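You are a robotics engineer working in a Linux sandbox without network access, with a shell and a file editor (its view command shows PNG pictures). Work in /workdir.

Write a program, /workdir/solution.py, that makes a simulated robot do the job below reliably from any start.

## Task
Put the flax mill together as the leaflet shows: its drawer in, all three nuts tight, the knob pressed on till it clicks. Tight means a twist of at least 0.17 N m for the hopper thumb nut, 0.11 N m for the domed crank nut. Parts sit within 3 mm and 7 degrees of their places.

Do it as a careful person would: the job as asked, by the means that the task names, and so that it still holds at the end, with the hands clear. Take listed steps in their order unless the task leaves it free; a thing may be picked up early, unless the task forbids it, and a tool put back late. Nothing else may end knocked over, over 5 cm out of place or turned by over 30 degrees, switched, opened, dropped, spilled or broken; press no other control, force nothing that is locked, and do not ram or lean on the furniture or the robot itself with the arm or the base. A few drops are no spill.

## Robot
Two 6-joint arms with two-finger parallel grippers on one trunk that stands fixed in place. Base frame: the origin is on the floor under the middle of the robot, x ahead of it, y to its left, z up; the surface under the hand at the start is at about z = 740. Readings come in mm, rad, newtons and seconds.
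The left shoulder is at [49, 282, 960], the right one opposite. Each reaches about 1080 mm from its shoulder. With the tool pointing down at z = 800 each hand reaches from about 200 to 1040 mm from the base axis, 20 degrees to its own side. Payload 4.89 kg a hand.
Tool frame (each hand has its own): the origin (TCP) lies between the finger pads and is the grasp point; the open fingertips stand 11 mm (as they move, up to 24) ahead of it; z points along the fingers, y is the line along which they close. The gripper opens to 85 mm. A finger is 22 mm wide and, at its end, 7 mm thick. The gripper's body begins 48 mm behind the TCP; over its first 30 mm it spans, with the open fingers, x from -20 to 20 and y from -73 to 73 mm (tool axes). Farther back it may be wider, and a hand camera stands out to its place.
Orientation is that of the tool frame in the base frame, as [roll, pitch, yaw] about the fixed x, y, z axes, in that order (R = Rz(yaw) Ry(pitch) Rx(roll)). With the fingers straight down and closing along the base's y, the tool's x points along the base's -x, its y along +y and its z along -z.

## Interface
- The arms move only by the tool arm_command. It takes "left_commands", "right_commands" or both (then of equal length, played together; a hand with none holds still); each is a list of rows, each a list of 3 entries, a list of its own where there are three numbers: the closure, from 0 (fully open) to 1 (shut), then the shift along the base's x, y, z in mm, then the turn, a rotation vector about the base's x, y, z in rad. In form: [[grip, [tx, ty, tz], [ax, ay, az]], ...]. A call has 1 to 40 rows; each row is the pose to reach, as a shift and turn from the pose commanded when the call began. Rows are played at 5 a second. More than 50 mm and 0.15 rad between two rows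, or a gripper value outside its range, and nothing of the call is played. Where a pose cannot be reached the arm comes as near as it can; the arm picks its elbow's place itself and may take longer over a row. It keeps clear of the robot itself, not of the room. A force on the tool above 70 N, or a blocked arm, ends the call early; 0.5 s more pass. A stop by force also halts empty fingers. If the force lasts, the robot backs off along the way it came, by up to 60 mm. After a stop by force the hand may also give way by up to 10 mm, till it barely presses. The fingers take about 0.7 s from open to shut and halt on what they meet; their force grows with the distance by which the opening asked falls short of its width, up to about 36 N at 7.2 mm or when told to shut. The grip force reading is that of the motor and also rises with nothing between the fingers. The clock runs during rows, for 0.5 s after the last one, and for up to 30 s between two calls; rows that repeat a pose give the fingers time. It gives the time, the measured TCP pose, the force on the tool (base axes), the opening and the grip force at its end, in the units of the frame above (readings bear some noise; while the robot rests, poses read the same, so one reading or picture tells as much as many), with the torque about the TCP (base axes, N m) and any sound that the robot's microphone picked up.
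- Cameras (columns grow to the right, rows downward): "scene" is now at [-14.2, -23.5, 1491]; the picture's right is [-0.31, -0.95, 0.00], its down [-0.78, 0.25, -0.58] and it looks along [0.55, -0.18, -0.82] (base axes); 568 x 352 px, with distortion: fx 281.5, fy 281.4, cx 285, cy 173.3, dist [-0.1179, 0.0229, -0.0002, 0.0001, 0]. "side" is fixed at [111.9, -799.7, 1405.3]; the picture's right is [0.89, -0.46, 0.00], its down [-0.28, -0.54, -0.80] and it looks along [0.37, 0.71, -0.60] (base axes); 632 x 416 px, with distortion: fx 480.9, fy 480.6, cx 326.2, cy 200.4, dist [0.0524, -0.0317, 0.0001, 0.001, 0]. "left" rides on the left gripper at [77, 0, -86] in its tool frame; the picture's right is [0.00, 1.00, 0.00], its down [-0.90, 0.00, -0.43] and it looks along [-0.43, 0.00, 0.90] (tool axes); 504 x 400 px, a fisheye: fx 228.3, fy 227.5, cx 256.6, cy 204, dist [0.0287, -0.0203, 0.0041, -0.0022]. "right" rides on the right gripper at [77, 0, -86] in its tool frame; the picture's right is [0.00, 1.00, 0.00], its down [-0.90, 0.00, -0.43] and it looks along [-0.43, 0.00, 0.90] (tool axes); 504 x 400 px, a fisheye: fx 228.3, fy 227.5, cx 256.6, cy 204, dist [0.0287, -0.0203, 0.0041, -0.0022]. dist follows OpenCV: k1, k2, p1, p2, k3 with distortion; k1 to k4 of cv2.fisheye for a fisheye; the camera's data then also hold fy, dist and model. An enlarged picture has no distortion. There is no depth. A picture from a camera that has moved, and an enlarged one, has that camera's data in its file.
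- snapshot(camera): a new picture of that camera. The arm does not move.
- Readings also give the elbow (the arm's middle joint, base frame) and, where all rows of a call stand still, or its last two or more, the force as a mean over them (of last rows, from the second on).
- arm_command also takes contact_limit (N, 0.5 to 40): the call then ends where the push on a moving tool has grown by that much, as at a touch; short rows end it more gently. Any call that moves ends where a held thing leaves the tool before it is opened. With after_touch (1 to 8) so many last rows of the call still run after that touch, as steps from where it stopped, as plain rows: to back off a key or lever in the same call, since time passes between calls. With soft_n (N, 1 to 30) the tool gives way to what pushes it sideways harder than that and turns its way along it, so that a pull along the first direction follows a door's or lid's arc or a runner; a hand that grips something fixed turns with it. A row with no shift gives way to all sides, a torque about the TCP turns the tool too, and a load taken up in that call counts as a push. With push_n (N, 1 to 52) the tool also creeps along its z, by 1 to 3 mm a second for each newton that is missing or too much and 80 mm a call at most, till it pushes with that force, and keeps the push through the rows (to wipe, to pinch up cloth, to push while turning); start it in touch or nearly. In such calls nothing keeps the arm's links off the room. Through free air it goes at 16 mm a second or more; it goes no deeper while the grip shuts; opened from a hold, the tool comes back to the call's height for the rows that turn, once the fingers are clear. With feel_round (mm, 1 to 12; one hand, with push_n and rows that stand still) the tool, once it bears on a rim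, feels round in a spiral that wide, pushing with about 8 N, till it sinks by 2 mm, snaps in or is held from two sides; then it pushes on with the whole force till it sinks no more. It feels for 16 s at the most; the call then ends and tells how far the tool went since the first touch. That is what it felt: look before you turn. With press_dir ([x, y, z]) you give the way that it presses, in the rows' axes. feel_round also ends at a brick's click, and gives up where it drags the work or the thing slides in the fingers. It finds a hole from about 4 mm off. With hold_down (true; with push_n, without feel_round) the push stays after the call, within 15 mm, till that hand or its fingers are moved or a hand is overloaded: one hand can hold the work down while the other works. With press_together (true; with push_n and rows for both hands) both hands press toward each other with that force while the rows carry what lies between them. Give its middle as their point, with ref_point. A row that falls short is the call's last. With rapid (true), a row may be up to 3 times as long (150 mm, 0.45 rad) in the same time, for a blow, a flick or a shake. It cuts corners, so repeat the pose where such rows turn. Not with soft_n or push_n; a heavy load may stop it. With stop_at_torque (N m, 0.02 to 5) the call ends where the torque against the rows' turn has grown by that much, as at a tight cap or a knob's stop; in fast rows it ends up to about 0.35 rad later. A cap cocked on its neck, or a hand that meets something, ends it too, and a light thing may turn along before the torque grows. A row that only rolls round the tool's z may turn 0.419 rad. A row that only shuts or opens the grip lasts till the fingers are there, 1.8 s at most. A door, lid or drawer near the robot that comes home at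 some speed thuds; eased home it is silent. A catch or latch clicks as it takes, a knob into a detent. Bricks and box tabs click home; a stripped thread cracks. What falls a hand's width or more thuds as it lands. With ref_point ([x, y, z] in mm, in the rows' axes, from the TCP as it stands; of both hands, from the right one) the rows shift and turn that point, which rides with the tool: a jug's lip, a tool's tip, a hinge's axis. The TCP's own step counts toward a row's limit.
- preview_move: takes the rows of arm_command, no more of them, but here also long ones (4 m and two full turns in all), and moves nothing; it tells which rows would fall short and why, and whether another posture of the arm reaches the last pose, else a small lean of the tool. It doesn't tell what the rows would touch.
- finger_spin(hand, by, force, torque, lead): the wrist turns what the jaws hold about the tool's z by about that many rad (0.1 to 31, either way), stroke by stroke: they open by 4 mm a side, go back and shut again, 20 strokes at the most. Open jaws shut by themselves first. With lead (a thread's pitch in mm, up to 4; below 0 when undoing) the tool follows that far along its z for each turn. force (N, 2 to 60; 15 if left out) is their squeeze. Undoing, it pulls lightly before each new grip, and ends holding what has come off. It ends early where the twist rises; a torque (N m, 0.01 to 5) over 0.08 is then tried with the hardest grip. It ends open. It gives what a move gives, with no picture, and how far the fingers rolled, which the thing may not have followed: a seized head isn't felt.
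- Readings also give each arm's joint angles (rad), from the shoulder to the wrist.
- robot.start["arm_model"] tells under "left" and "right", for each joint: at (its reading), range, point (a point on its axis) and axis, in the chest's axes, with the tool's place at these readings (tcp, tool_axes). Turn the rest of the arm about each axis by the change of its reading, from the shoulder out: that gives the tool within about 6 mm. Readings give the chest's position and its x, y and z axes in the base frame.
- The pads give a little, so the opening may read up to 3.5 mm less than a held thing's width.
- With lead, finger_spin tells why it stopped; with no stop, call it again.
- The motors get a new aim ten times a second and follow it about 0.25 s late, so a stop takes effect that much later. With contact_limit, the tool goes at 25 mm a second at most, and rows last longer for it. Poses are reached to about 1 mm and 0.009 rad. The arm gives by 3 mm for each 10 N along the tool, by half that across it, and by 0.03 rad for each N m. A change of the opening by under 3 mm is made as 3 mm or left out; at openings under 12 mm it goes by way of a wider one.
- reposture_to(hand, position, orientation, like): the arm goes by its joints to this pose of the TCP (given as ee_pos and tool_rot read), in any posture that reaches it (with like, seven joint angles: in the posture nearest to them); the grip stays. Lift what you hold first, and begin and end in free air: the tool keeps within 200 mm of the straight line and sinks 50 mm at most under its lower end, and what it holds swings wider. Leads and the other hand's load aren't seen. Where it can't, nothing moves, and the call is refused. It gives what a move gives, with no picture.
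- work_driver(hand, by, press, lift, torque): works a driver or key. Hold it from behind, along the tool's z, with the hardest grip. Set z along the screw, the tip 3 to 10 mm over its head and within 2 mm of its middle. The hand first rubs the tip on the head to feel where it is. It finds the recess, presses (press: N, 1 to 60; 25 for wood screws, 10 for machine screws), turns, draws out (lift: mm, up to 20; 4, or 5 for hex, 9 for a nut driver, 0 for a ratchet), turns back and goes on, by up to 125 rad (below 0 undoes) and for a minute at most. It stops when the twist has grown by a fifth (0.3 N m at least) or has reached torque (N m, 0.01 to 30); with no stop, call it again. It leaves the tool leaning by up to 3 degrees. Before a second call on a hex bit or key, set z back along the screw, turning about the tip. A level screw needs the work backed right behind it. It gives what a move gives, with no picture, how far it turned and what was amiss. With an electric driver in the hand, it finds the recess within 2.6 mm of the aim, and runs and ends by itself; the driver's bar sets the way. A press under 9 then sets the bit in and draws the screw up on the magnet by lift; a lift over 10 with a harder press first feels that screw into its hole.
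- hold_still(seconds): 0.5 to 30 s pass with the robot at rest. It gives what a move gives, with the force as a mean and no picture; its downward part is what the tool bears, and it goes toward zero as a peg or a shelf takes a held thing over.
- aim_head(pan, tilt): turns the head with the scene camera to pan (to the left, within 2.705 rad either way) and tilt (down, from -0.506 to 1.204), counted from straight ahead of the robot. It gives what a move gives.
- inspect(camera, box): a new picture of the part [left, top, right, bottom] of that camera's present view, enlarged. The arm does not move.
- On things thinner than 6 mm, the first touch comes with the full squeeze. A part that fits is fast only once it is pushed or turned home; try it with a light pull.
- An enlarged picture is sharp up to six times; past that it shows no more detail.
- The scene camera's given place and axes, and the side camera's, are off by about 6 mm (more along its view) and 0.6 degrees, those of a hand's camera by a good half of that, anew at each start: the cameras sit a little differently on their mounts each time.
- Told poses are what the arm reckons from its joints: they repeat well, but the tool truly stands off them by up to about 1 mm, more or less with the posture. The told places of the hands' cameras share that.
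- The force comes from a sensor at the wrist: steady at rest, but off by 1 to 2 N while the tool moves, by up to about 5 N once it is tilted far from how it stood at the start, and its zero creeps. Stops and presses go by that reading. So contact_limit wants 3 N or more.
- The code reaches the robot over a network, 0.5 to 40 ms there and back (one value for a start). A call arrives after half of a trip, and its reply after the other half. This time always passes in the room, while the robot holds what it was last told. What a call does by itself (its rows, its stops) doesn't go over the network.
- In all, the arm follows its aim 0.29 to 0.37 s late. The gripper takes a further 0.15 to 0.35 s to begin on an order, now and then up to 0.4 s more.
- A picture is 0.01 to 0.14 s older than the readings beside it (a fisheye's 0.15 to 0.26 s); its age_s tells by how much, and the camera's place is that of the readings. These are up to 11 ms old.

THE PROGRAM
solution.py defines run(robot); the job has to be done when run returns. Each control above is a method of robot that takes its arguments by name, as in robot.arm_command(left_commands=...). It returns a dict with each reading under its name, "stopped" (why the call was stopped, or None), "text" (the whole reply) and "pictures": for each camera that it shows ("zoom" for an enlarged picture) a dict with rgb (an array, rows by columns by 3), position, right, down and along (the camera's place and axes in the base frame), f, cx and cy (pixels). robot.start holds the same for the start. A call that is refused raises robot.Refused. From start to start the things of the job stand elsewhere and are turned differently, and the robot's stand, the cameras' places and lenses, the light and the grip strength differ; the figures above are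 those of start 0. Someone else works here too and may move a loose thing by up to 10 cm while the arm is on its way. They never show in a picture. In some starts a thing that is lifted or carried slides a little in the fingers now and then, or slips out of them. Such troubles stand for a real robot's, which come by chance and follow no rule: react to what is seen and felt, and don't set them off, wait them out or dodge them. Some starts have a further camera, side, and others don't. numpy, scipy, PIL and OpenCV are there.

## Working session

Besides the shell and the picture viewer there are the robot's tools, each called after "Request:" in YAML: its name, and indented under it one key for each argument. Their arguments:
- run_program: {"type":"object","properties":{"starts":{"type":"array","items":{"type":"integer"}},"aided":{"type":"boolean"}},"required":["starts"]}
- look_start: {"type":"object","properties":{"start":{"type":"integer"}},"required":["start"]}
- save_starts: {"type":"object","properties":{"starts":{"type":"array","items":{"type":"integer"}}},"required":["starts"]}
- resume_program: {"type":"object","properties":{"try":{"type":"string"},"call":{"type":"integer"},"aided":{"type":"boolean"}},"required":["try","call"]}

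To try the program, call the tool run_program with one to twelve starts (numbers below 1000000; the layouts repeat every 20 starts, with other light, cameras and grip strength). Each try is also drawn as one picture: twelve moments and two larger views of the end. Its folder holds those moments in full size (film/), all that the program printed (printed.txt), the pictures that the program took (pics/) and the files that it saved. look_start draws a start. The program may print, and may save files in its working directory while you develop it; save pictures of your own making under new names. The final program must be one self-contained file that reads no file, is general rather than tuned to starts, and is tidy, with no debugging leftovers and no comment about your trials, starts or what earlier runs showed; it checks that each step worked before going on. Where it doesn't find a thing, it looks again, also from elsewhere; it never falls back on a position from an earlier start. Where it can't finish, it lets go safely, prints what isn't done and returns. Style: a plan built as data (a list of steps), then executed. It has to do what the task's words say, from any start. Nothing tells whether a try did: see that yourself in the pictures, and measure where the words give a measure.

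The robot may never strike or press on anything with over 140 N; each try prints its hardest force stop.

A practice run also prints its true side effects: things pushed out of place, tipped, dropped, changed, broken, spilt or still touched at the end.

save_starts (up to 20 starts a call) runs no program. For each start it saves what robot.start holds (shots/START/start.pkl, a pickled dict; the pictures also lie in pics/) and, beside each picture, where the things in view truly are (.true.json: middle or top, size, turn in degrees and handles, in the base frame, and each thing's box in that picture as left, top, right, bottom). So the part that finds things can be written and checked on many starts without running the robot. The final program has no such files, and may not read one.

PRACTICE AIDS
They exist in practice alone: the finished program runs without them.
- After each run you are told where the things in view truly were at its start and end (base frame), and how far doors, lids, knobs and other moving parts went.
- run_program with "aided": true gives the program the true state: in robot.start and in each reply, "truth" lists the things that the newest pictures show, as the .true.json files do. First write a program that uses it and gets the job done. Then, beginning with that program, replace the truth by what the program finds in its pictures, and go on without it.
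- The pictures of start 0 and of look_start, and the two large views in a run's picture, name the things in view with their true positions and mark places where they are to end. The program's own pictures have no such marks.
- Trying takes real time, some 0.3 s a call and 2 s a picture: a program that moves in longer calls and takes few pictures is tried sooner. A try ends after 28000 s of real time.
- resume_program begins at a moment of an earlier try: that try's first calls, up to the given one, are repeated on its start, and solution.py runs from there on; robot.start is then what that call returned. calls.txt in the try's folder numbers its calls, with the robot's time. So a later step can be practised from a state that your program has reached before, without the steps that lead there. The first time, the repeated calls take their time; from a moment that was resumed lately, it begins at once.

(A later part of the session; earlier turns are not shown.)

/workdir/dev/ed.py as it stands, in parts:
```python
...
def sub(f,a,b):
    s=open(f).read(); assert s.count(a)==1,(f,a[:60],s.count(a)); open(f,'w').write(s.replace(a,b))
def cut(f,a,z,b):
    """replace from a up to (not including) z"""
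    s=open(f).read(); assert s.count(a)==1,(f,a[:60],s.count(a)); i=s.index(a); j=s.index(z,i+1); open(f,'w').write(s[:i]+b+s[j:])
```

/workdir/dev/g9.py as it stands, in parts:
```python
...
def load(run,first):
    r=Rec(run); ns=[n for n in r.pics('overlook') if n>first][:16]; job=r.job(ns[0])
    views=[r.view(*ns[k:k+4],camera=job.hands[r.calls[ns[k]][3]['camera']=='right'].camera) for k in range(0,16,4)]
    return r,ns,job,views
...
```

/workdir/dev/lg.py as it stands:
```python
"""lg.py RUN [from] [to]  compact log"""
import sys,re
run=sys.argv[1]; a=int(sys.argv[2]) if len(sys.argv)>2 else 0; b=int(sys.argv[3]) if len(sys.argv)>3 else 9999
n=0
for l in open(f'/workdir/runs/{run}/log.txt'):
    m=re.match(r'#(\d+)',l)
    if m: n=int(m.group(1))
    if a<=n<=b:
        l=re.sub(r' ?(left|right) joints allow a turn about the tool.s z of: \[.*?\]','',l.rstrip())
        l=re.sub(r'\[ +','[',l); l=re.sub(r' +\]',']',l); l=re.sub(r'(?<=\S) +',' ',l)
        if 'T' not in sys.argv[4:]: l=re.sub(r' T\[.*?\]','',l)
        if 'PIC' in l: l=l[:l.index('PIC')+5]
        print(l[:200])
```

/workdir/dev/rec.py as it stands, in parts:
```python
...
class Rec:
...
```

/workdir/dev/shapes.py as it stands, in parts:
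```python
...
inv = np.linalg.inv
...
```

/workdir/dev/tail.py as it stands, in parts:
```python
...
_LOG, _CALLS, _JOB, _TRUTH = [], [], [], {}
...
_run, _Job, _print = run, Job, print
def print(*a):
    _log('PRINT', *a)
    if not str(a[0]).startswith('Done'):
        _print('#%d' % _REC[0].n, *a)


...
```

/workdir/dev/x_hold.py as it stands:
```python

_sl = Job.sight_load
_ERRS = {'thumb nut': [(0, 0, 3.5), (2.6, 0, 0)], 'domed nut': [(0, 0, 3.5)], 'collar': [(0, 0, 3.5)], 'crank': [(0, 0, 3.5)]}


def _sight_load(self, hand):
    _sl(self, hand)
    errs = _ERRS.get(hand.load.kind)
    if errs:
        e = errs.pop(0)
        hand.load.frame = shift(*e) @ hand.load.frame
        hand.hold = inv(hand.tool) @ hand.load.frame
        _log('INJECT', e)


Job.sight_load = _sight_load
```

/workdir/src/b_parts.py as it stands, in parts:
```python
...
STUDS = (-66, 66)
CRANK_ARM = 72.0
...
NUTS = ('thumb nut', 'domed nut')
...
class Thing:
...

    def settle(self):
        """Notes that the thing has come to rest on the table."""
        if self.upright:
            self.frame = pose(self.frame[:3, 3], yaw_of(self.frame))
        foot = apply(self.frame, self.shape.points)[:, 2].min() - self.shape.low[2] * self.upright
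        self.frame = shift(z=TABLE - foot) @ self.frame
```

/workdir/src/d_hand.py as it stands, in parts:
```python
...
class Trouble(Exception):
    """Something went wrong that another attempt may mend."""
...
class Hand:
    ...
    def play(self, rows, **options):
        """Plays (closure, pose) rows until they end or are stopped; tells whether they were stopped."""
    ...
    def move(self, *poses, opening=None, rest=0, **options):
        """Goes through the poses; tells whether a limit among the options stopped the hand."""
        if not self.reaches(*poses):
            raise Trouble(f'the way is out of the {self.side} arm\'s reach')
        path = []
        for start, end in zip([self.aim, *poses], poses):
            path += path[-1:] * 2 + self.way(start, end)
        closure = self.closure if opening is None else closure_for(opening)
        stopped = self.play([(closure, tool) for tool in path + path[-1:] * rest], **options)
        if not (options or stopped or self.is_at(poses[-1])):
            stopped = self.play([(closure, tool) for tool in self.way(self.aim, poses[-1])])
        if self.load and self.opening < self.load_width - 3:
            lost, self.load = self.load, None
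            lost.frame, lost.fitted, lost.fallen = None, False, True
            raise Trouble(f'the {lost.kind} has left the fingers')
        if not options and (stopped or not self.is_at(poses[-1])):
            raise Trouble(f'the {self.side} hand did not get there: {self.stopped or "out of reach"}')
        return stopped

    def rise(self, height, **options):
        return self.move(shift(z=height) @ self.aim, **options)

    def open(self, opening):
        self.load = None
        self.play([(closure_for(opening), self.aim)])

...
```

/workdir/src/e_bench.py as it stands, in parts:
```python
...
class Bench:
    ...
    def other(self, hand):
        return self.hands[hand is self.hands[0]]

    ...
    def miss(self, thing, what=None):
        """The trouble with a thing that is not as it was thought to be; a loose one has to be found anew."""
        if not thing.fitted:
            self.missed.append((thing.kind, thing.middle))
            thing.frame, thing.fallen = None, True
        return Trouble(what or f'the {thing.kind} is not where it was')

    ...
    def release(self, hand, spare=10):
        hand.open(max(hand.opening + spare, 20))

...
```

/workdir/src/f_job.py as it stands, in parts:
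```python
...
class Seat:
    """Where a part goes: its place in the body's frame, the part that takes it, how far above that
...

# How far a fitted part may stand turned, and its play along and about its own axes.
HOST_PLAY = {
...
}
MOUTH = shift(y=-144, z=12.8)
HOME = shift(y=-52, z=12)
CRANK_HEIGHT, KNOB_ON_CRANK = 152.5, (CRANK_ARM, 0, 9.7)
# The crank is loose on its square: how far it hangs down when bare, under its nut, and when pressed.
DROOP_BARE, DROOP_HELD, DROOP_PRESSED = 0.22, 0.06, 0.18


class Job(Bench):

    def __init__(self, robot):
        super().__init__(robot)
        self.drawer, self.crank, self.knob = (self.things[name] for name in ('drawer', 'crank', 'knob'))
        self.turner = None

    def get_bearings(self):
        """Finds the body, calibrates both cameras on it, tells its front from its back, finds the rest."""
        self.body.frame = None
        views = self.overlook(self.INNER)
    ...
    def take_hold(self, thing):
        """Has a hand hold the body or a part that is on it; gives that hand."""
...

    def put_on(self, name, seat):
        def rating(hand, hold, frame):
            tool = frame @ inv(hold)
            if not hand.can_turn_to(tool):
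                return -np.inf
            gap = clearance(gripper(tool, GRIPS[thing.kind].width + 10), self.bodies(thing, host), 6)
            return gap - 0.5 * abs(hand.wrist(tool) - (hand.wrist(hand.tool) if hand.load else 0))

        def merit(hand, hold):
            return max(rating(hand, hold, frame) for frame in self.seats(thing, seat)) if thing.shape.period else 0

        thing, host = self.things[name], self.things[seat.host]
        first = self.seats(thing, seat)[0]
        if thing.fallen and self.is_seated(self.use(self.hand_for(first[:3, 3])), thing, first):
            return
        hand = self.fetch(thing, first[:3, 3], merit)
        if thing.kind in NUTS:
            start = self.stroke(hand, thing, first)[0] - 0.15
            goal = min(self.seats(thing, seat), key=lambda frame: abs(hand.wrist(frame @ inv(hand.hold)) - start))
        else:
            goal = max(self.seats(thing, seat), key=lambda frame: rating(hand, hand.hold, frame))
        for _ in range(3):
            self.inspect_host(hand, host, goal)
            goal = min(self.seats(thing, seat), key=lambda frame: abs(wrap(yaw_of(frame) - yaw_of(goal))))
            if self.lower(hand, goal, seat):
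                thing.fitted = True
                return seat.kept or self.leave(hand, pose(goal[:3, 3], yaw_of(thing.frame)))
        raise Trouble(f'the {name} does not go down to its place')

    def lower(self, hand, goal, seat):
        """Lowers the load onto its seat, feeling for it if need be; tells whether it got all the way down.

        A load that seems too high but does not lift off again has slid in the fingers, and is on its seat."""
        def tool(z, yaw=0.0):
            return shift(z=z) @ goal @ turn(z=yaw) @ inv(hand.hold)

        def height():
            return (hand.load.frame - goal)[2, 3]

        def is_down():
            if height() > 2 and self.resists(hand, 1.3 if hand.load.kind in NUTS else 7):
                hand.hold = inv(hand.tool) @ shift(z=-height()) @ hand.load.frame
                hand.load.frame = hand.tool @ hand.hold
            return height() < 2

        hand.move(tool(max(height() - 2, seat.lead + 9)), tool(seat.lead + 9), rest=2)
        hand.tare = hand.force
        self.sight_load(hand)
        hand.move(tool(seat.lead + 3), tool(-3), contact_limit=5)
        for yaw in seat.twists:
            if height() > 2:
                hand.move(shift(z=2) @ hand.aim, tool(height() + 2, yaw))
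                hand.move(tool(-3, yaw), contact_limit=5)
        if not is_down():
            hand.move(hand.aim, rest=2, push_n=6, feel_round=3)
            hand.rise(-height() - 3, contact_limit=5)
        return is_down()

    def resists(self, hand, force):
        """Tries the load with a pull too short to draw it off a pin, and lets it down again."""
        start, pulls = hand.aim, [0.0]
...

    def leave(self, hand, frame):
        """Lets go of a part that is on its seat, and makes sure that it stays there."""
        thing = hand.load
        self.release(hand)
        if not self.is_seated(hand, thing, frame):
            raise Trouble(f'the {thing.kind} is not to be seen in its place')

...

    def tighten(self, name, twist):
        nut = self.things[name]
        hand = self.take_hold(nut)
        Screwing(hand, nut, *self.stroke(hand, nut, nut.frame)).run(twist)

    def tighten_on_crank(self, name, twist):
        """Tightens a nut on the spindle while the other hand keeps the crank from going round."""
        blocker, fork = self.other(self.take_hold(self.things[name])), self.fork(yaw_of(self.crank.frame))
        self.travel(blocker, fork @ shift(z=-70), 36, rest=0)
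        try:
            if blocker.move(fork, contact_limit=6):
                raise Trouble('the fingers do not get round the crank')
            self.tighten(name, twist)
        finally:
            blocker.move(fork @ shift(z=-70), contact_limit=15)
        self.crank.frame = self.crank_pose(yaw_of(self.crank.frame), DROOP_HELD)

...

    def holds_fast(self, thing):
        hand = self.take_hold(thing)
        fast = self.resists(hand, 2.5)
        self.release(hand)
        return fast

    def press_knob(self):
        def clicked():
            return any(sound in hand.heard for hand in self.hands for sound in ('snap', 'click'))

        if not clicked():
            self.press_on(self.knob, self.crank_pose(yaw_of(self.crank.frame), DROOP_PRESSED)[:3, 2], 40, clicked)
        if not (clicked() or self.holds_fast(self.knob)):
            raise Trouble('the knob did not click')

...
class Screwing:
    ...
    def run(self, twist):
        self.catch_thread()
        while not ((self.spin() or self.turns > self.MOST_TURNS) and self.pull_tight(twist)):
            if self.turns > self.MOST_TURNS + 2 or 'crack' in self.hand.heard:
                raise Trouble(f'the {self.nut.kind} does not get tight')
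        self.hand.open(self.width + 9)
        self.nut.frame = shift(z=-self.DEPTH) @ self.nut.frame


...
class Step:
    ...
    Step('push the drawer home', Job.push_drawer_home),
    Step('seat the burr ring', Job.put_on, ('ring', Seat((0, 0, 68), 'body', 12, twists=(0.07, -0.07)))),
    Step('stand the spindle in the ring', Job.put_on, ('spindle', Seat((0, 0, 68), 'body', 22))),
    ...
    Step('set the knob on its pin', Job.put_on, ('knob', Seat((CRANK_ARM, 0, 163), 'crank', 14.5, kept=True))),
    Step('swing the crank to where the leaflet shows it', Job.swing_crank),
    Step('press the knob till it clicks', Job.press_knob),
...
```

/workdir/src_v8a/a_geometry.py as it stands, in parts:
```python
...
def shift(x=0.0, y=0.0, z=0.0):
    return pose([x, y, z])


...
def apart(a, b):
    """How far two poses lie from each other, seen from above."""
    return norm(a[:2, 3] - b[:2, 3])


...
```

```bash
cd /workdir/dev && python3 lg.py 040_start60 185 226 | cut -c1-200; grep -A14 INJECT ../runs/040_start60/log.txt | tail -n +16 | sed 's/ T\[[^]]*\]//' | cut -c1-170 | grep -v "^ *match" | head -90
```

```text
#185 t248 lower R4 [604.2 -174.2 860.6] y-39 o22.3 F[0.1 0. -0.3] contact=5 STOP 4 (right): TOUCH
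#187 t249 lower>is_down>resists>rise R3 [603.9 -174.3 860.7] y-39 o22.3 F[0.2 0.4 -1.1] contact=5 STOP 3 (right): TOUCH
#189 t250 lower>is_down>resists>rise R3 [604. -174.5 862.6] y-39 o22.3 F[0.8 0. -1.] contact=5
#191 t251 lower>is_down>resists>rise R3 [603.8 -174.4 864.5] y-39 o22.3 F[1.1 0.2 -1.2] contact=5
#193 t253 lower>is_down>resists>rise R3 [603.9 -174.5 866.2] y-39 o22.3 F[0.9 -0.4 -1.1] contact=5
#195 t254 lower>is_down>resists>rise R3 [604. -174.5 868.2] y-39 o22.3 F[0.8 0. -0.6] contact=5
#197 t255 lower>is_down>resists>rise R3 [603.9 -174.1 871.2] y-39 o22.3 F[0.9 0.1 0.2] contact=5
#199 t257 lower>is_down>resists R1 [603.9 -174.6 860.5] y-39 o22.3 F[0.3 -0.1 -1.1] contact=5 STOP 1 (right): TOUCH
#201 t261 lower R3 [602.4 -175.4 860.6] y-39 o22.3 F[-0.9 -1.3 -0.7] push_n=6 feel_ro=3 the right tool went since the first touch: [-1.5, -0.9, 0.0] | STOP 3 (right): it sank and bears again, or is he
#203 t262 lower>rise R1 [602.4 -175.5 860.6] y-39 o22.3 F[0.6 0.8 0.7] contact=5 STOP 1 (right): TOUCH
#205 t263 lower>is_down>resists>rise R3 [602.4 -175.4 860.6] y-39 o22.3 F[1. 0.7 -0.3] contact=5 STOP 3 (right): TOUCH
#207 t264 lower>is_down>resists>rise R3 [602.3 -175.5 860.8] y-39 o22.3 F[0.6 0.6 -0.2] contact=5 STOP 3 (right): TOUCH
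#209 t265 lower>is_down>resists>rise R3 [602.4 -175.4 862.7] y-39 o22.3 F[0.6 0.3 -0.3] contact=5
#211 t267 lower>is_down>resists>rise R3 [602.4 -175.6 864.5] y-39 o22.3 F[0.6 0.4 -0.3] contact=5
#213 t268 lower>is_down>resists>rise R3 [602.4 -175.5 866.3] y-39 o22.3 F[0.7 0.4 -0.4] contact=5
#215 t269 lower>is_down>resists>rise R3 [602.3 -175.3 868.3] y-39 o22.3 F[0.1 -0.3 -0.2] contact=5
#217 t270 lower>is_down>resists R1 [602.2 -175.6 860.5] y-39 o22.3 F[-0.4 -0.5 -0.1] contact=5
#219 t273 inspect_host>travel R7 [580.6 -155.3 952.1] y-39 o22.3 F[0.7 0.3 -0.5]
#220 t273 inspect_host>sight_mill PIC r
      match mill 0.09 moved [4.8 -4.2 0.]
      match mill 0.11 moved [2.8 -5.4 0.]
PRINT Trying to start the first thumb nut: the mill is not where it was.
#222 t276 start_afresh>let_go L1 [399.6 499.7 1089.4] y-0 o65.5 F[-1.1 -0.1 -0.1] contact=30
#224 t277 start_afresh>let_go>come_up>travel L1 [399.6 499.7 1089.4] y-0 o65.5 F[-0.9 -0.2 0.]
#226 t278 start_afresh>let_go R1 [579.7 -155.3 952.2] y-39 o22.3 F[1. -0.2 -0.9] contact=8
--
INJECT (2.6, 0, 0)
#296 t364 lower R4 [ 605.1 -193.   868. ] y-42 o22.1 F[-0.2  1.3  1.4] contact=5 STOP 4 (right): TOUCH
#298 t365 lower>is_down>resists>rise R3 [ 605.  -192.7  869.8] y-42 o22.1 F[ 0.7  0.8 -0.3] contact=5 
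#300 t366 lower>is_down>resists>rise R3 [ 605.2 -192.8  871.9] y-42 o22.1 F[ 1.   0.4 -1.2] contact=5 
#302 t368 lower>is_down>resists>rise R3 [ 605.2 -193.   873.5] y-42 o22.1 F[ 0.2  0.4 -1.7] contact=5 
#304 t369 lower>is_down>resists>rise R3 [ 605.  -192.6  875.6] y-42 o22.1 F[-0.4  0.6 -0.7] contact=5 
#306 t370 lower>is_down>resists>rise R3 [ 605.1 -192.7  877.6] y-42 o22.1 F[ 0.   0.  -0.5] contact=5 
#308 t371 lower>is_down>resists>rise R3 [ 605.  -192.5  879.3] y-42 o22.1 F[-0.1  0.5 -0.3] contact=5 
#310 t372 lower>is_down>resists R1 [ 604.8 -193.4  868.1] y-42 o22.1 F[ 0.4  0.6 -0.9] contact=5 
#312 t378 lower R3 [ 607.7 -193.4  860.7] y-42 o22.1 F[0.7 0.3 0.7] push_n=6 feel_ro=3 the right tool went since the first touch: [2.9, -0.2, -6.9] | STOP 3 (right): it s
#314 t380 lower>rise R1 [ 607.7 -193.4  860.7] y-42 o22.1 F[0.8 0.5 0.6] contact=5 STOP 1 (right): TOUCH
PRINT Done: start the first thumb nut.
STEP 7 tighten the first thumb nut
#316 t380 tighten>catch_thread R1 [ 607.7 -193.4  860.7] y-42 o22.1 F[0.6 0.4 0. ] stop_at=0.12 
#317 t382 tighten>catch_thread>open R1 [ 607.7 -193.4  860.7] y-42 o30.4 F[0.7 0.3 0.5] 
--
INJECT (0, 0, 3.5)
#447 t701 lower R4 [ 588.2 -131.9  907.8] y-11 o26.0 F[0.  0.7 1.8] contact=5 STOP 4 (right): TOUCH
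#449 t702 lower>is_down>resists>rise R3 [ 588.3 -131.9  909.7] y-11 o26.0 F[ 0.4  1.  -0.4] contact=5 
#451 t703 lower>is_down>resists>rise R3 [ 588.2 -131.8  911.8] y-11 o26.0 F[-0.2  0.8 -0.3] contact=5 
#453 t705 lower>is_down>resists>rise R3 [ 588.2 -131.8  913.4] y-11 o26.0 F[-0.5  0.9 -0.4] contact=5 
#455 t706 lower>is_down>resists>rise R3 [ 588.3 -132.   915.4] y-11 o26.0 F[-0.1  0.7  0. ] contact=5 
#457 t707 lower>is_down>resists>rise R3 [ 588.3 -131.7  917.2] y-11 o26.0 F[-0.1 -0.3 -0.5] contact=5 
#459 t708 lower>is_down>resists>rise R3 [ 588.4 -131.9  920.1] y-11 o26.0 F[ 0.  -0.2 -0.2] contact=5 
#461 t710 lower>is_down>resists R1 [ 588.  -131.7  907.8] y-11 o26.0 F[-0.1  0.2  0.7] contact=5 
#463 t716 lower R3 [ 585.3 -132.3  907.6] y-11 o26.0 F[2.6 1.2 0.5] push_n=6 feel_ro=3 the right tool went since the first touch: [-2.8, -0.4, 0.2] | STOP 3 (right): it s
#465 t717 lower>rise R1 [ 585.5 -132.4  907.5] y-11 o26.0 F[1.4 0.4 0.4] contact=5 STOP 1 (right): TOUCH
#467 t718 lower>is_down>resists>rise R3 [ 585.2 -132.   909.3] y-11 o26.0 F[ 2.5 -0.1 -1. ] contact=5 
#469 t720 lower>is_down>resists>rise R3 [ 585.2 -131.9  911.4] y-11 o26.0 F[ 0.8  0.6 -0.7] contact=5 
#471 t721 lower>is_down>resists>rise R3 [ 585.4 -131.9  913.4] y-11 o26.0 F[ 0.8  0.2 -0.1] contact=5 
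#473 t722 lower>is_down>resists>rise R3 [ 585.1 -133.1  915.1] y-11 o26.0 F[1.1 0.7 0.2] contact=5 
--
INJECT (0, 0, 3.5)
#533 t792 lower R4 [ 570.8 -111.9  926.2] y-48 o13.6 F[ 0.5  1.  -0.8] contact=5 STOP 4 (right): TOUCH
#535 t794 lower R5 [ 566.7 -116.4  928.2] y-33 o13.6 F[ 1.1 -0.3 -0.3] 
#537 t795 lower R1 [ 566.8 -117.   925.5] y-33 o13.6 F[ 0.7  0.8 -1.1] contact=5 STOP 1 (right): TOUCH
#539 t797 lower R7 [ 575.4 -107.9  927.3] y-62 o13.6 F[ 0.6  0.2 -0.8] 
#541 t798 lower R1 [ 575.9 -108.2  926.4] y-62 o13.6 F[-0.2 -0.3  1. ] contact=5 STOP 1 (right): TOUCH
#543 t801 lower R9 [ 563.8 -121.5  929.2] y-19 o13.6 F[ 0.  -0.1 -0.5] 
#545 t802 lower R1 [ 564.5 -122.4  925.9] y-19 o13.6 F[-0.1 -0.7 -0.3] contact=5 STOP 1 (right): TOUCH
#547 t805 lower R10 [ 581.4 -104.9  927.9] y-76 o13.6 F[ 0.1 -1.2 -0.8] 
#549 t806 lower R1 [ 581.2 -105.4  927. ] y-76 o13.6 F[ 0.6 -1.3 -0.2] contact=5 STOP 1 (right): TOUCH
#551 t809 lower R12 [ 563.2 -127.6  929.2] y-5 o13.6 F[ 0.4  0.2 -0.9] 
#553 t810 lower R1 [ 563.3 -128.   926.5] y-5 o13.6 F[ 0.5 -0.6  1. ] contact=5 STOP 1 (right): TOUCH
#555 t811 lower>is_down>resists>rise R3 [ 562.4 -127.4  928.4] y-5 o13.6 F[ 0.9  0.2 -1.6] contact=5 
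#557 t812 lower>is_down>resists>rise R3 [ 562.4 -127.7  930.2] y-5 o13.6 F[ 0.5  0.5 -1.7] contact=5 
#559 t814 lower>is_down>resists>rise R3 [ 562.3 -127.7  932.7] y-5 o13.6 F[ 0.5  0.6 -1.3] contact=5 
--
INJECT (0, 0, 3.5)
#631 t891 lower R4 [ 588.1 -130.9  935.4] y169 o23.9 F[ 0.6 -0.3  0.8] contact=5 STOP 4 (right): TOUCH
#633 t892 lower>is_down>resists>rise R3 [ 587.6 -131.2  936.7] y169 o23.9 F[ 1.   0.9 -2.5] contact=5 
#635 t893 lower>is_down>resists R1 [ 587.8 -131.2  935.6] y169 o23.9 F[ 0.9  0.4 -0.9] contact=5 
PRINT Done: start the domed nut.
STEP 15 tighten the domed nut
#637 t897 tighten_on_crank>travel L13 [467.3 -94.6 958.4] y-17 o35.6 F[-0.7  1.8 -0.7] 
#639 t900 tighten_on_crank L2 [ 510.  -107.2  904.5] y-17 o35.6 F[-1.   1.4 -0.5] contact=6 
#641 t904 tighten_on_crank>tighten>catch_thread R14 [ 586.1 -131.7  935.3] y54 o23.7 F[ 2.  -0.4 -0.4] stop_at=0.12 
#642 t905 tighten_on_crank>tighten>catch_thread>open R1 [ 586.3 -131.8  935.3] y54 o31.5 F[ 0.9 -0.7  0.1] 
#644 t906 tighten_on_crank>tighten>catch_thread R1 [ 586.5 -131.   935.1] y54 o31.5 F[ 0.6 -0.4 -0.5] 
#645 t916 tighten_on_crank>tighten>spin R35 [ 586.8 -130.7  934.5] y14 o23.7 F[ 0.8 -0.1  0.2] stop_at=0.11 
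#646 t926 tighten_on_crank>tighten>spin R37 [ 586.8 -130.8  933.8] y14 o23.9 F[ 0.2  0.6 -0.7] stop_at=0.11 
#647 t937 tighten_on_crank>tighten>spin R37 [ 586.8 -131.1  932.6] y14 o23.9 F[ 0.  -0.5 -0.4] stop_at=0.11 
#648 t947 tighten_on_crank>tighten>spin R37 [ 586.6 -131.4  932. ] y14 o23.7 F[-0.5 -0.3 -0.5] stop_at=0.11 
```

```bash
cd /workdir/dev && cat h2.py; python3 h2.py 040_start60 "body,thumb nut" 183 185 187 189 191 193 195 197 199 201 203 205 207 209 211 213 215 217 219 220
```

```text
from rec import *
r=Rec(sys.argv[1]); kinds=sys.argv[2].split(',')
for n in map(int,sys.argv[3:]):
    t=r.calls[n][4].get('truth') or []
    print(n,[(NAME[x['name']],[int(c) for c in x['centre']],int(x['yaw']),x.get('tilt')) for x in t if NAME.get(x['name']) in kinds])
183 [('body', [580, -113, 789], 111, 0), ('thumb nut', [602, -174, 855], 172, 1), ('thumb nut', [551, -262, 747], -152, 0)]
185 [('body', [580, -113, 789], 111, 0), ('thumb nut', [604, -175, 839], 172, 0), ('thumb nut', [551, -262, 747], -152, 0)]
187 [('body', [580, -113, 789], 111, 0), ('thumb nut', [603, -175, 839], 172, 0), ('thumb nut', [551, -262, 747], -152, 0)]
189 [('body', [580, -113, 789], 111, 0), ('thumb nut', [603, -175, 841], 172, 0), ('thumb nut', [551, -262, 747], -152, 0)]
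191 [('body', [580, -113, 789], 111, 0), ('thumb nut', [603, -175, 843], 172, 0), ('thumb nut', [551, -262, 747], -152, 0)]
193 [('body', [580, -113, 789], 111, 0), ('thumb nut', [603, -175, 845], 172, 0), ('thumb nut', [551, -262, 747], -152, 0)]
195 [('body', [580, -113, 789], 111, 0), ('thumb nut', [603, -175, 847], 172, 0), ('thumb nut', [551, -262, 747], -152, 0)]
197 [('body', [580, -113, 789], 111, 0), ('thumb nut', [603, -175, 849], 172, 0), ('thumb nut', [551, -262, 747], -152, 0)]
199 [('body', [580, -113, 789], 111, 0), ('thumb nut', [603, -175, 839], 172, 0), ('thumb nut', [551, -262, 747], -152, 0)]
201 [('body', [579, -114, 789], 110, 0), ('thumb nut', [602, -176, 839], 172, 0), ('thumb nut', [551, -262, 747], -152, 0)]
203 [('body', [579, -114, 789], 110, 0), ('thumb nut', [602, -176, 839], 172, 0), ('thumb nut', [551, -262, 747], -152, 0)]
205 [('body', [579, -114, 789], 110, 0), ('thumb nut', [602, -176, 839], 172, 0), ('thumb nut', [551, -262, 747], -152, 0)]
207 [('body', [579, -114, 789], 110, 0), ('thumb nut', [602, -176, 839], 172, 0), ('thumb nut', [551, -262, 747], -152, 0)]
209 [('body', [579, -114, 789], 110, 0), ('thumb nut', [602, -176, 841], 172, 0), ('thumb nut', [551, -262, 747], -152, 0)]
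211 [('body', [579, -114, 789], 110, 0), ('thumb nut', [602, -176, 843], 172, 0), ('thumb nut', [551, -262, 747], -152, 0)]
213 [('body', [579, -114, 789], 110, 0), ('thumb nut', [602, -176, 845], 172, 0), ('thumb nut', [551, -262, 747], -152, 0)]
215 [('body', [579, -114, 789], 110, 0), ('thumb nut', [602, -176, 847], 172, 0), ('thumb nut', [551, -262, 747], -152, 0)]
217 [('body', [579, -114, 789], 110, 0), ('thumb nut', [602, -176, 839], 172, 0), ('thumb nut', [551, -262, 747], -152, 0)]
219 [('body', [588, -131, 789], 108, 0), ('thumb nut', [580, -156, 930], 172, 10), ('thumb nut', [551, -262, 747], -152, 0)]
220 [('body', [588, -131, 789], 108, 0), ('thumb nut', [580, -156, 929], 172, 10), ('thumb nut', [551, -262, 747], -152, 0)]
```

```bash
cd /workdir/dev && python3 - <<'E'
from rec import *
r=Rec('040_start60')
for n in list(range(288,312))+list(range(624,637)):
    c=r.calls[n]
    print(n,c[1],c[2][-30:],c[4].get('clock'),c[4].get('right_ft_force'),c[4].get('right_ee_pos'))
E
```

```text
288 inspect pick>look_at_load None None None
289 preview_move inspect_host>travel>reaches None None None
290 arm_command inspect_host>travel 357.3 [0.4, -0.2, -0.5] [585.6, -173.1, 955.8]
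291 inspect inspect_host>sight_mill None None None
292 preview_move lower>reaches None None None
293 arm_command lower 361.9 [0.8, 0.1, -0.5] [607.1, -193.5, 876.7]
294 inspect t_load>sight_load>look_at_load None None None
295 preview_move lower>reaches None None None
296 arm_command lower 363.7 [-0.2, 1.3, 1.4] [605.1, -193.0, 868.0]
297 preview_move r>is_down>resists>rise>reaches None None None
298 arm_command lower>is_down>resists>rise 365.0 [0.7, 0.8, -0.3] [605.0, -192.7, 869.8]
299 preview_move r>is_down>resists>rise>reaches None None None
300 arm_command lower>is_down>resists>rise 366.3 [1.0, 0.4, -1.2] [605.2, -192.8, 871.9]
301 preview_move r>is_down>resists>rise>reaches None None None
302 arm_command lower>is_down>resists>rise 367.5 [0.2, 0.4, -1.7] [605.2, -193.0, 873.5]
303 preview_move r>is_down>resists>rise>reaches None None None
304 arm_command lower>is_down>resists>rise 368.8 [-0.4, 0.6, -0.7] [605.0, -192.6, 875.6]
305 preview_move r>is_down>resists>rise>reaches None None None
306 arm_command lower>is_down>resists>rise 370.1 [0.0, 0.0, -0.5] [605.1, -192.7, 877.6]
307 preview_move r>is_down>resists>rise>reaches None None None
308 arm_command lower>is_down>resists>rise 371.3 [-0.1, 0.5, -0.3] [605.0, -192.5, 879.3]
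309 preview_move lower>is_down>resists>reaches None None None
310 arm_command lower>is_down>resists 372.5 [0.4, 0.6, -0.9] [604.8, -193.4, 868.1]
311 preview_move lower>reaches None None None
624 arm_command inspect_host>travel 883.7 [0.2, 0.9, -0.3] [509.4, -112.3, 953.8]
625 inspect inspect_host>sight_mill None None None
626 inspect inspect_host None None None
627 preview_move lower>reaches None None None
628 arm_command lower 888.8 [0.3, -0.3, -0.4] [586.9, -131.0, 948.7]
629 inspect t_load>sight_load>look_at_load None None None
630 preview_move lower>reaches None None None
631 arm_command lower 891.2 [0.6, -0.3, 0.8] [588.1, -130.9, 935.4]
632 preview_move r>is_down>resists>rise>reaches None None None
633 arm_command lower>is_down>resists>rise 892.5 [1.0, 0.9, -2.5] [587.6, -131.2, 936.7]
634 preview_move lower>is_down>resists>reaches None None None
635 arm_command lower>is_down>resists 893.3 [0.9, 0.4, -0.9] [587.8, -131.2, 935.6]
636 preview_move ighten_on_crank>travel>reaches None None None
```

```bash
cd /workdir/dev && python3 - <<'E'
from ed import *
cut(F,'''        def is_down():''','''        hand.move(tool(max(height() - 2''','')
sub(F,'''tool(seat.lead + 9), rest=2)
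        hand.tare''','''tool(seat.lead + 9), rest=6)
        hand.tare''')
cut(F,'''        if not is_down():''','''    def leave(self''','''        if height() > 2:
            hand.move(hand.aim, rest=2, push_n=6, feel_round=3)
            hand.rise(-height() - 3, contact_limit=5)
        excess = height()
        if excess > 2 and hand.feels_caught(1.2 if hand.load.kind in NUTS else 6):
            hand.hold = inv(hand.tool) @ shift(z=-excess) @ hand.load.frame
            hand.move(tool(-3), contact_limit=5)
        return height() < 2

''')
cut(F,'    def holds_fast(self','    def press_knob','''    def holds_fast(self, thing):
        hand = self.take_hold(thing)
        tool, fast = hand.aim, hand.feels_caught(2)
        hand.move(tool, contact_limit=5)
        self.release(hand)
        return fast

''')
sub(D,'''    def open(self, opening):''','''    def feels_caught(self, force):
        """Lifts the load slowly, too little to draw it off a pin; tells whether that takes more than a force."""
        rows = [(self.closure, shift(z=min(z, 10)) @ self.aim) for z in range(1, 19)]
        return self.play(rows, contact_limit=force + 3.5) or (self.tare - self.force)[2] > force

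    def open(self, opening):''')
E
sed -n '/def lower/,/def leave/p' ../src/f_job.py
sed -i "s/_ERRS = .*/_ERRS = {'thumb nut': [(0, 0, 3.5), (5.5, 0, 0)], 'domed nut': [(5, 0, 0), (0, 0, 3.5)]}/" x_hold.py
cat >> x_hold.py <<'E'


def pull(job):
    _print('fast', job.holds_fast(job.knob), _CALLS[-4][4].get('left_ft_force'), _CALLS[-4][4].get('right_ft_force'))


PLAN = PLAN[:18] + [Step('pull', pull), PLAN[18], Step('pull', pull)] + PLAN[19:]
E
python3 build.py resume=038_start60:6 extra=x_hold.py
```

```text
    def lower(self, hand, goal, seat):
        """Lowers the load onto its seat, feeling for it if need be; tells whether it got all the way down.

        A load that seems too high but does not lift off again has slid in the fingers, and is on its seat."""
        def tool(z, yaw=0.0):
            return shift(z=z) @ goal @ turn(z=yaw) @ inv(hand.hold)

        def height():
            return (hand.load.frame - goal)[2, 3]

        hand.move(tool(max(height() - 2, seat.lead + 9)), tool(seat.lead + 9), rest=6)
        hand.tare = hand.force
        self.sight_load(hand)
        hand.move(tool(seat.lead + 3), tool(-3), contact_limit=5)
        for yaw in seat.twists:
            if height() > 2:
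                hand.move(shift(z=2) @ hand.aim, tool(height() + 2, yaw))
                hand.move(tool(-3, yaw), contact_limit=5)
        if height() > 2:
            hand.move(hand.aim, rest=2, push_n=6, feel_round=3)
            hand.rise(-height() - 3, contact_limit=5)
        excess = height()
        if excess > 2 and hand.feels_caught(1.2 if hand.load.kind in NUTS else 6):
            hand.hold = inv(hand.tool) @ shift(z=-excess) @ hand.load.frame
            hand.move(tool(-3), contact_limit=5)
        return height() < 2

    def leave(self, hand, frame):
resume 038_start60 call 163
```

Request:
resume_program:
  try: "038_start60"
  call: 163
  aided: true

```text
start 60: the program ran to its end; ended at 1179 s after 690 calls; force stops 0; side effects: none; picture: runs/041_start60/film.png
truly, at the start (base frame, mm): mill body middle [581.0, -113.0, 789.0], turned 111.0 degrees; burr ring middle [439.0, -99.0, 751.0], turned 149.0 degrees; burr spindle middle [714.0, 132.0, 792.0], turned 139.0 degrees; mill hopper middle [624.0, 77.0, 766.0], turned -89.0 degrees; flanged bush middle [409.0, -244.0, 751.0], turned -62.0 degrees; hopper cover middle [449.0, -457.0, 744.0], turned -62.0 degrees; spacer collar middle [401.0, 0.0, 745.0], turned 43.0 degrees; mill crank middle [639.0, -257.0, 752.0], turned -149.0 degrees; meal drawer middle [482.0, 165.0, 761.0], turned -62.0 degrees; hopper thumb nut middle [518.0, 19.0, 747.0], turned -58.0 degrees; hopper thumb nut middle [551.0, -262.0, 747.0], turned -152.0 degrees; domed crank nut middle [489.0, -349.0, 749.0], turned -130.0 degrees; crank knob middle [677.0, -381.0, 756.0], turned 52.0 degrees; leaflet middle [864.0, -155.0, 873.0], turned -90.0 degrees
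truly, at the end (base frame, mm): mill body middle [567.0, -116.0, 789.0], turned 118.0 degrees; burr ring middle [567.0, -116.0, 819.0], turned 118.0 degrees; burr spindle middle [567.0, -116.0, 860.0], turned 147.0 degrees; mill hopper middle [567.0, -116.0, 846.0], turned -62.0 degrees; flanged bush middle [409.0, -244.0, 751.0], turned -62.0 degrees; hopper cover middle [449.0, -457.0, 744.0], turned -62.0 degrees; spacer collar middle [401.0, 0.0, 745.0], turned 43.0 degrees; mill crank middle [639.0, -257.0, 752.0], turned -149.0 degrees; meal drawer middle [585.0, -107.0, 773.0], turned 118.0 degrees; hopper thumb nut middle [598.0, -174.0, 833.0], turned 150.0 degrees; hopper thumb nut middle [478.0, 78.0, 747.0], turned 20.0 degrees; domed crank nut middle [489.0, -349.0, 749.0], turned -130.0 degrees; crank knob middle [677.0, -381.0, 756.0], turned 52.0 degrees
#322 Trying to tighten the second thumb nut: the thumb nut does not get tight.
#367 Trying to tighten the second thumb nut: the fingers did not close on the thumb nut.
#435 Trying to tighten the second thumb nut: the fingers did not close on the thumb nut.
#503 Trying to tighten the second thumb nut: the fingers did not close on the thumb nut.
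#571 Trying to tighten the second thumb nut: the fingers did not close on the thumb nut.
#639 Trying to tighten the second thumb nut: the fingers did not close on the thumb nut.
#707 Trying to tighten the second thumb nut: the fingers did not close on the thumb nut.
#775 Trying to tighten the second thumb nut: the fingers did not close on the thumb nut.
#843 Trying to tighten the second thumb nut: the fingers did not close on the thumb nut.
#853 Not done: tighten the second thumb nut; put the flanged bush in; put the cover on; put the spacer collar on; put the crank on; start the domed nut; tighten the domed nut; set the knob on its pin; swing the crank to where the leaflet shows it; pull; press the knob till it clicks; pull; level the crank; take the hands away.
last step 9 calls 853 clock 1178.7 MB 346
```

```bash
cd /workdir/dev && grep -A26 INJECT ../runs/041_start60/log.txt | sed 's/ T\[[^]]*\]//' | cut -c1-170 | grep -v "^ *match"; python3 h2.py 041_start60 "body,thumb nut" $(seq 262 2 300) 2>&1 | tail -22
```

```text
INJECT (0, 0, 3.5)
#185 t249 lower R4 [ 604.3 -174.1  860.8] y-39 o22.3 F[-0.8  0.7  0.6] contact=5 STOP 4 (right): TOUCH
#187 t253 lower R3 [ 605.2 -174.1  860.8] y-39 o22.3 F[ 3.3  1.4 -0.3] push_n=6 feel_ro=3 the right tool went since the first touch: [0.9, 0.3, -0.1] | STOP 3 (right): it
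#189 t254 lower>rise R1 [ 605.2 -174.1  860.8] y-39 o22.3 F[ 1.1  0.9 -0.5] contact=5 STOP 1 (right): TOUCH
#190 t256 lower>feels_caught R18 [ 605.1 -174.2  860.8] y-39 o22.3 F[ 0.  -0.5  0.2] contact=4.7 STOP 3 (right): TOUCH
#192 t257 lower R1 [ 605.1 -174.2  860.8] y-39 o22.3 F[ 0.3 -0.7 -0.4] contact=5 STOP 1 (right): TOUCH
PRINT Done: start the first thumb nut.
STEP 7 tighten the first thumb nut
#194 t258 tighten>catch_thread R1 [ 605.1 -174.2  860.8] y-39 o22.3 F[ 0.2 -0.5 -0.6] stop_at=0.12 
#195 t260 tighten>catch_thread>open R1 [ 604.1 -174.   860.6] y-39 o30.4 F[ 0.8 -0.2 -0.4] 
#197 t260 tighten>catch_thread R1 [ 603.6 -172.6  860.6] y-39 o30.4 F[ 1.  -0.2  0.2] 
#198 t272 tighten>spin R36 [ 604.7 -172.9  860.3] y72 o22.8 F[ 0.9  1.  -0.6] stop_at=0.11 
#199 t282 tighten>spin R31 [ 604.6 -173.4  859.6] y72 o22.1 F[ 0.9 -2.6 -0.9] stop_at=0.11 
#200 t293 tighten>spin R31 [ 604.7 -173.2  858.9] y71 o22.3 F[ 1.3  0.5 -0.3] stop_at=0.11 
#201 t304 tighten>spin R31 [ 604.4 -173.7  857.9] y72 o22.8 F[ 0.5  0.  -0.6] stop_at=0.11 
#202 t314 tighten>spin R31 [ 604.3 -173.4  857.2] y71 o22.8 F[ 0.  -2.5  0.6] stop_at=0.11 
#203 t325 tighten>spin R31 [ 604.3 -173.5  856.8] y72 o22.8 F[ 2.4  0.5 -0.5] stop_at=0.11 
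#204 t335 tighten>spin R31 [ 604.5 -173.4  855.8] y72 o22.3 F[ 1.2 -0.3  1. ] stop_at=0.11 
#205 t346 tighten>spin R31 [ 604.4 -173.7  855.3] y72 o22.3 F[-0.6 -1.6  0.2] stop_at=0.11 
#206 t356 tighten>spin R31 [ 604.1 -173.8  854.4] y96 o22.1 F[0.1 0.3 0.2] stop_at=0.11 STOP 31 (right): the torque grew by the amount asked; the commanded pose is now th
#207 t359 tighten>pull_tight R6 [ 604.1 -174.   854.4] y149 o22.3 F[ 0.  -1.5  0.9] 
#208 t360 tighten>pull_tight R2 [ 604.1 -174.   854.4] y146 o22.3 F[-0.7 -0.9  1.6] 
#209 t361 tighten>pull_tight R2 [ 604.1 -174.   854.4] y144 o22.3 F[ 1.4 -0.1 -0.5] 
#210 t362 tighten>pull_tight R2 [ 604.1 -174.   854.4] y141 o22.3 F[ 0.8  0.2 -0.7] 
#211 t364 tighten>open R1 [ 604.1 -174.   854.4] y140 o31.3 F[ 0.   0.  -0.4] 
PRINT Done: tighten the first thumb nut.
STEP 8 start the second thumb nut
--
INJECT (5.5, 0, 0)
#231 t388 lower R4 [550.3 -51.3 868. ] y-39 o22.3 F[0.5 0.6 0.6] contact=5 STOP 4 (right): TOUCH
#233 t401 lower R3 [539.3 -50.8 854.8] y-39 o22.3 F[0.2 0.3 0.1] push_n=6 feel_ro=3 the right tool went since the first touch: [-11.0, 0.6, -12.9] | STOP 3 (right): it sa
#235 t402 lower>rise R1 [539.4 -50.8 857.8] y-39 o22.3 F[ 0.8  0.5 -0.8] contact=5 
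PRINT Done: start the second thumb nut.
STEP 9 tighten the second thumb nut
#237 t404 tighten>catch_thread R8 [538.9 -45.4 858.3] y-64 o22.3 F[ 0.9 -0.1 -0.4] stop_at=0.12 STOP 4 (right): the torque grew by the amount asked; the commanded pose is
#238 t405 tighten>catch_thread>open R1 [538.9 -45.4 858.3] y-64 o30.4 F[1.2 0.  0.1] heard: thud
#240 t406 tighten>catch_thread R1 [543.7 -47.  858.2] y-64 o30.4 F[0.4 0.3 0.4] 
#241 t417 tighten>spin R30 [546.1 -46.6 858.1] y-104 o15.2 F[ 4.5  1.3 -0.2] stop_at=0.11 
#242 t428 tighten>spin R31 [545.7 -46.7 856.9] y-104 o15.2 F[ 4.3  0.7 -0.9] stop_at=0.11 
#243 t439 tighten>spin R31 [546.  -46.9 856.1] y-104 o14.5 F[ 3.5 -0.2 -1.2] stop_at=0.11 
#244 t449 tighten>spin R31 [545.8 -46.7 855.6] y-104 o14.7 F[ 3.2  0.2 -0.8] stop_at=0.11 
#245 t460 tighten>spin R31 [546.1 -46.8 854.9] y-104 o14.0 F[ 3.1  0.4 -0.6] stop_at=0.11 
#246 t470 tighten>spin R31 [546.4 -46.7 854. ] y-104 o14.5 F[0.1 0.1 0. ] stop_at=0.11 
#247 t482 tighten>spin R31 [546.1 -46.5 853. ] y-104 o14.5 F[ 1.   0.2 -0.2] stop_at=0.11 
#248 t492 tighten>spin R31 [546.2 -46.6 852.8] y-104 o14.5 F[ 0.4  0.3 -0.6] stop_at=0.11 
#249 t503 tighten>spin R31 [546.3 -47.1 852. ] y-104 o14.7 F[-0.5  0.6 -0.2] stop_at=0.11 
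#250 t513 tighten>spin R31 [546.2 -46.7 851.6] y-104 o14.7 F[ 0.7 -0.5 -0.5] stop_at=0.11 
#251 t524 tighten>spin R31 [546.1 -46.7 851.8] y-104 o14.7 F[ 1.6  0.8 -0.3] stop_at=0.11 
#252 t534 tighten>spin R31 [546.6 -46.4 852.3] y-104 o14.0 F[1.2 0.2 0.4] stop_at=0.11 
#253 t545 tighten>spin R31 [546.6 -46.6 852. ] y-104 o14.0 F[0.  0.6 0.5] stop_at=0.11 
#254 t556 tighten>spin R31 [546.4 -46.7 851.9] y-104 o14.0 F[ 1.2 -0.2  0.1] stop_at=0.11 
#255 t559 tighten>pull_tight R7 [546.1 -48.7 851.7] y-21 o5.5 F[ 2.3 -6.2  0.8] 
#256 t560 tighten>pull_tight R2 [545.9 -48.3 851.7] y-26 o5.5 F[ 0.5 -5.1  0.1] 
#257 t561 tighten>pull_tight R2 [546.5 -47.6 851.8] y-32 o5.5 F[-1.  -3.8  1.2] 
#258 t562 tighten>pull_tight R2 [546.5 -47.3 851.8] y-38 o5.5 F[ 2.3 -1.3  0.7] 
262 [('body', [575, -112, 790], 112, 0), ('thumb nut', [600, -173, 833], 144, 0), ('thumb nut', [478, 78, 747], 20, 180)]
264 [('body', [575, -112, 789], 112, 0), ('thumb nut', [600, -173, 833], 144, 0), ('thumb nut', [478, 78, 747], 20, 180)]
266 [('body', [575, -112, 790], 112, 0), ('thumb nut', [600, -173, 833], 144, 0), ('thumb nut', [478, 78, 747], 20, 180)]
268 [('body', [574, -112, 789], 113, 0), ('thumb nut', [600, -173, 833], 144, 0), ('thumb nut', [478, 78, 747], 20, 180)]
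270 [('body', [574, -112, 789], 113, 0), ('thumb nut', [600, -173, 833], 145, 0), ('thumb nut', [478, 78, 747], 20, 180)]
272 [('body', [573, -112, 789], 113, 0), ('thumb nut', [599, -173, 833], 145, 0), ('thumb nut', [478, 78, 747], 20, 180)]
274 [('body', [573, -111, 789], 113, 0), ('thumb nut', [599, -172, 833], 144, 0), ('thumb nut', [478, 78, 747], 20, 180)]
276 [('body', [573, -111, 789], 113, 0), ('thumb nut', [599, -172, 833], 144, 0), ('thumb nut', [478, 78, 747], 20, 180)]
278 [('body', [573, -111, 789], 113, 0), ('thumb nut', [599, -172, 833], 144, 0), ('thumb nut', [478, 78, 747], 20, 180)]
280 [('body', [573, -111, 789], 113, 0), ('thumb nut', [599, -172, 833], 144, 0), ('thumb nut', [478, 78, 747], 20, 180)]
282 [('body', [573, -111, 789], 113, 0), ('thumb nut', [599, -172, 833], 144, 0), ('thumb nut', [478, 78, 747], 20, 180)]
284 [('body', [573, -111, 789], 113, 0), ('thumb nut', [599, -172, 833], 144, 0), ('thumb nut', [478, 78, 747], 20, 180)]
286 [('body', [573, -111, 789], 112, 0), ('thumb nut', [598, -172, 833], 144, 0), ('thumb nut', [478, 78, 747], 20, 180)]
288 [('body', [573, -111, 789], 112, 0), ('thumb nut', [598, -172, 833], 144, 0), ('thumb nut', [478, 78, 747], 20, 180)]
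290 [('body', [573, -111, 789], 112, 0), ('thumb nut', [598, -172, 833], 144, 0), ('thumb nut', [478, 78, 747], 20, 180)]
292 [('body', [573, -111, 789], 112, 0), ('thumb nut', [598, -172, 833], 144, 0), ('thumb nut', [478, 78, 747], 20, 180)]
294 [('body', [573, -110, 789], 112, 0), ('thumb nut', [598, -171, 833], 144, 0), ('thumb nut', [478, 78, 747], 20, 180)]
296 [('body', [573, -110, 789], 112, 0), ('thumb nut', [598, -171, 833], 144, 0), ('thumb nut', [478, 78, 747], 20, 180)]
298 [('body', [573, -110, 789], 112, 0), ('thumb nut', [598, -171, 833], 144, 0), ('thumb nut', [478, 78, 747], 20, 180)]
300 [('body', [573, -110, 789], 112, 0), ('thumb nut', [598, -171, 833], 144, 0), ('thumb nut', [478, 78, 747], 20, 180)]
```

```bash
cd /workdir/dev && python3 - <<'E'
from ed import *
# seats as a table
sub(F,'''# How far a fitted part may stand turned''','''CRANK_HEIGHT, KNOB_ON_CRANK = 152.5, (CRANK_ARM, 0, 9.7)
SEATS = {
    'ring': Seat((0, 0, 68), 'body', 12, twists=(0.07, -0.07)),
    'spindle': Seat((0, 0, 68), 'body', 22),
    'hopper': Seat((0, 0, 80), 'body', 92),
    'thumb nut': Seat((STUDS[0], 0, 92), 'body', 7, kept=True),
    'second thumb nut': Seat((STUDS[1], 0, 92), 'body', 7, kept=True),
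    'bush': Seat((0, 0, 121), 'spindle', 51),
    'cover': Seat((0, 0, 132), 'bush', 40),
    'collar': Seat((0, 0, 142), 'spindle', 30),
    'crank': Seat((0, 0, CRANK_HEIGHT), 'spindle', 19.5, twists=(0.25, -0.25, 0.5, -0.5, 0.75)),
    'domed nut': Seat((0, 0, 168), 'spindle', 4, kept=True),
    'knob': Seat((CRANK_ARM, 0, 163), 'crank', 14.5, kept=True),
}
# How far a fitted part may stand turned''')
sub(F,'''MOUTH = shift(y=-144, z=12.8)
HOME = shift(y=-52, z=12)
CRANK_HEIGHT, KNOB_ON_CRANK = 152.5, (CRANK_ARM, 0, 9.7)
''','''# The drawer in the body's frame: about to enter its slot, and all the way in.
MOUTH, HOME = shift(y=-144, z=12.8), shift(y=-52, z=12)
''')
sub(F,"def put_on(self, name, seat):","def put_on(self, name):")
sub(F,"        thing, host = self.things[name], self.things[seat.host]\n        first =","        thing, seat = self.things[name], SEATS[name]\n        host, first = self.things[seat.host],")
cut(F,"    Step('seat the burr ring'","    Step('swing the crank","""    Step('seat the burr ring', Job.put_on, ('ring',)),
    Step('stand the spindle in the ring', Job.put_on, ('spindle',)),
    Step('put the hopper on', Job.put_on, ('hopper',)),
    Step('start the first thumb nut', Job.put_on, ('thumb nut',)),
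    Step('tighten the first thumb nut', Job.tighten, ('thumb nut', 0.17)),
    Step('start the second thumb nut', Job.put_on, ('second thumb nut',)),
    Step('tighten the second thumb nut', Job.tighten, ('second thumb nut', 0.17)),
    Step('put the flanged bush in', Job.put_on, ('bush',)),
    Step('put the cover on', Job.put_on, ('cover',)),
    Step('put the spacer collar on', Job.put_on, ('collar',)),
    Step('put the crank on', Job.put_on, ('crank',)),
    Step('start the domed nut', Job.put_on, ('domed nut',)),
    Step('tighten the domed nut', Job.tighten_on_crank, ('domed nut', 0.11)),
    Step('set the knob on its pin', Job.put_on, ('knob',)),
""")
sub(F,'''            hand.move(tool(-3), contact_limit=5)
        return height() < 2
''','''            hand.move(tool(-3), contact_limit=5)
        return height() < 2 and apart(hand.load.frame, goal) < 6
''')
sub(F,'''    def tighten(self, name, twist):
        nut = self.things[name]
        hand = self.take_hold(nut)
''','''    def hold_nut(self, name):
        """Has a hand hold a nut on its thread, starting it anew if it has come off; gives that hand."""
        if not self.things[name].fitted:
            self.put_on(name)
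        return self.take_hold(self.things[name])

    def tighten(self, name, twist):
        hand, nut = self.hold_nut(name), self.things[name]
''')
sub(F,"self.other(self.take_hold(self.things[name])), self.fork","self.other(self.hold_nut(name)), self.fork")
sub(F,'''            if self.turns > self.MOST_TURNS + 2 or''','''            if self.hand.opening < self.width - 4:
                self.nut.lose()
                raise Trouble(f'the {self.nut.kind} has come off')
            if self.turns > self.MOST_TURNS + 2 or''')
sub(D,"            lost.frame, lost.fitted, lost.fallen = None, False, True\n","            lost.lose()\n")
sub(E,"            thing.frame, thing.fallen = None, True\n","            thing.lose()\n")
sub(B,"    def settle(self):","""    def lose(self):
        self.frame, self.fitted, self.fallen = None, False, True

    def settle(self):""")
E
grep -n "def apart" -A3 ../src/a_geometry.py; grep -n "put_on\|Seat" tail.py; sed -n '/def put_on/,/def lower/p' ../src/f_job.py
```

```text
74:def apart(a, b):
75-    """How far two poses lie from each other, seen from above."""
76-    return norm(a[:2, 3] - b[:2, 3])
77-
81:            where = '>'.join(f.name for f in traceback.extract_stack()[:-1] if f.name not in ('call', 'run', 'w', 'play', '<module>', '<listcomp>', '<genexpr>', 'pictures', 'act', 'carry_out', 'move', 'look', 'use', 'fetch', 'put_on', 'start_drawer', 'get_bearings') and f.filename == _FILE)
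    def put_on(self, name):
        def rating(hand, hold, frame):
            tool = frame @ inv(hold)
            if not hand.can_turn_to(tool):
                return -np.inf
            gap = clearance(gripper(tool, GRIPS[thing.kind].width + 10), self.bodies(thing, host), 6)
            return gap - 0.5 * abs(hand.wrist(tool) - (hand.wrist(hand.tool) if hand.load else 0))

        def merit(hand, hold):
            return max(rating(hand, hold, frame) for frame in self.seats(thing, seat)) if thing.shape.period else 0

        thing, seat = self.things[name], SEATS[name]
        host, first = self.things[seat.host], self.seats(thing, seat)[0]
        if thing.fallen and self.is_seated(self.use(self.hand_for(first[:3, 3])), thing, first):
            return
        hand = self.fetch(thing, first[:3, 3], merit)
        if thing.kind in NUTS:
            start = self.stroke(hand, thing, first)[0] - 0.15
            goal = min(self.seats(thing, seat), key=lambda frame: abs(hand.wrist(frame @ inv(hand.hold)) - start))
        else:
            goal = max(self.seats(thing, seat), key=lambda frame: rating(hand, hand.hold, frame))
        for _ in range(3):
            self.inspect_host(hand, host, goal)
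            goal = min(self.seats(thing, seat), key=lambda frame: abs(wrap(yaw_of(frame) - yaw_of(goal))))
            if self.lower(hand, goal, seat):
                thing.fitted = True
                return seat.kept or self.leave(hand, pose(goal[:3, 3], yaw_of(thing.frame)))
        raise Trouble(f'the {name} does not go down to its place')

    def lower(self, hand, goal, seat):
```

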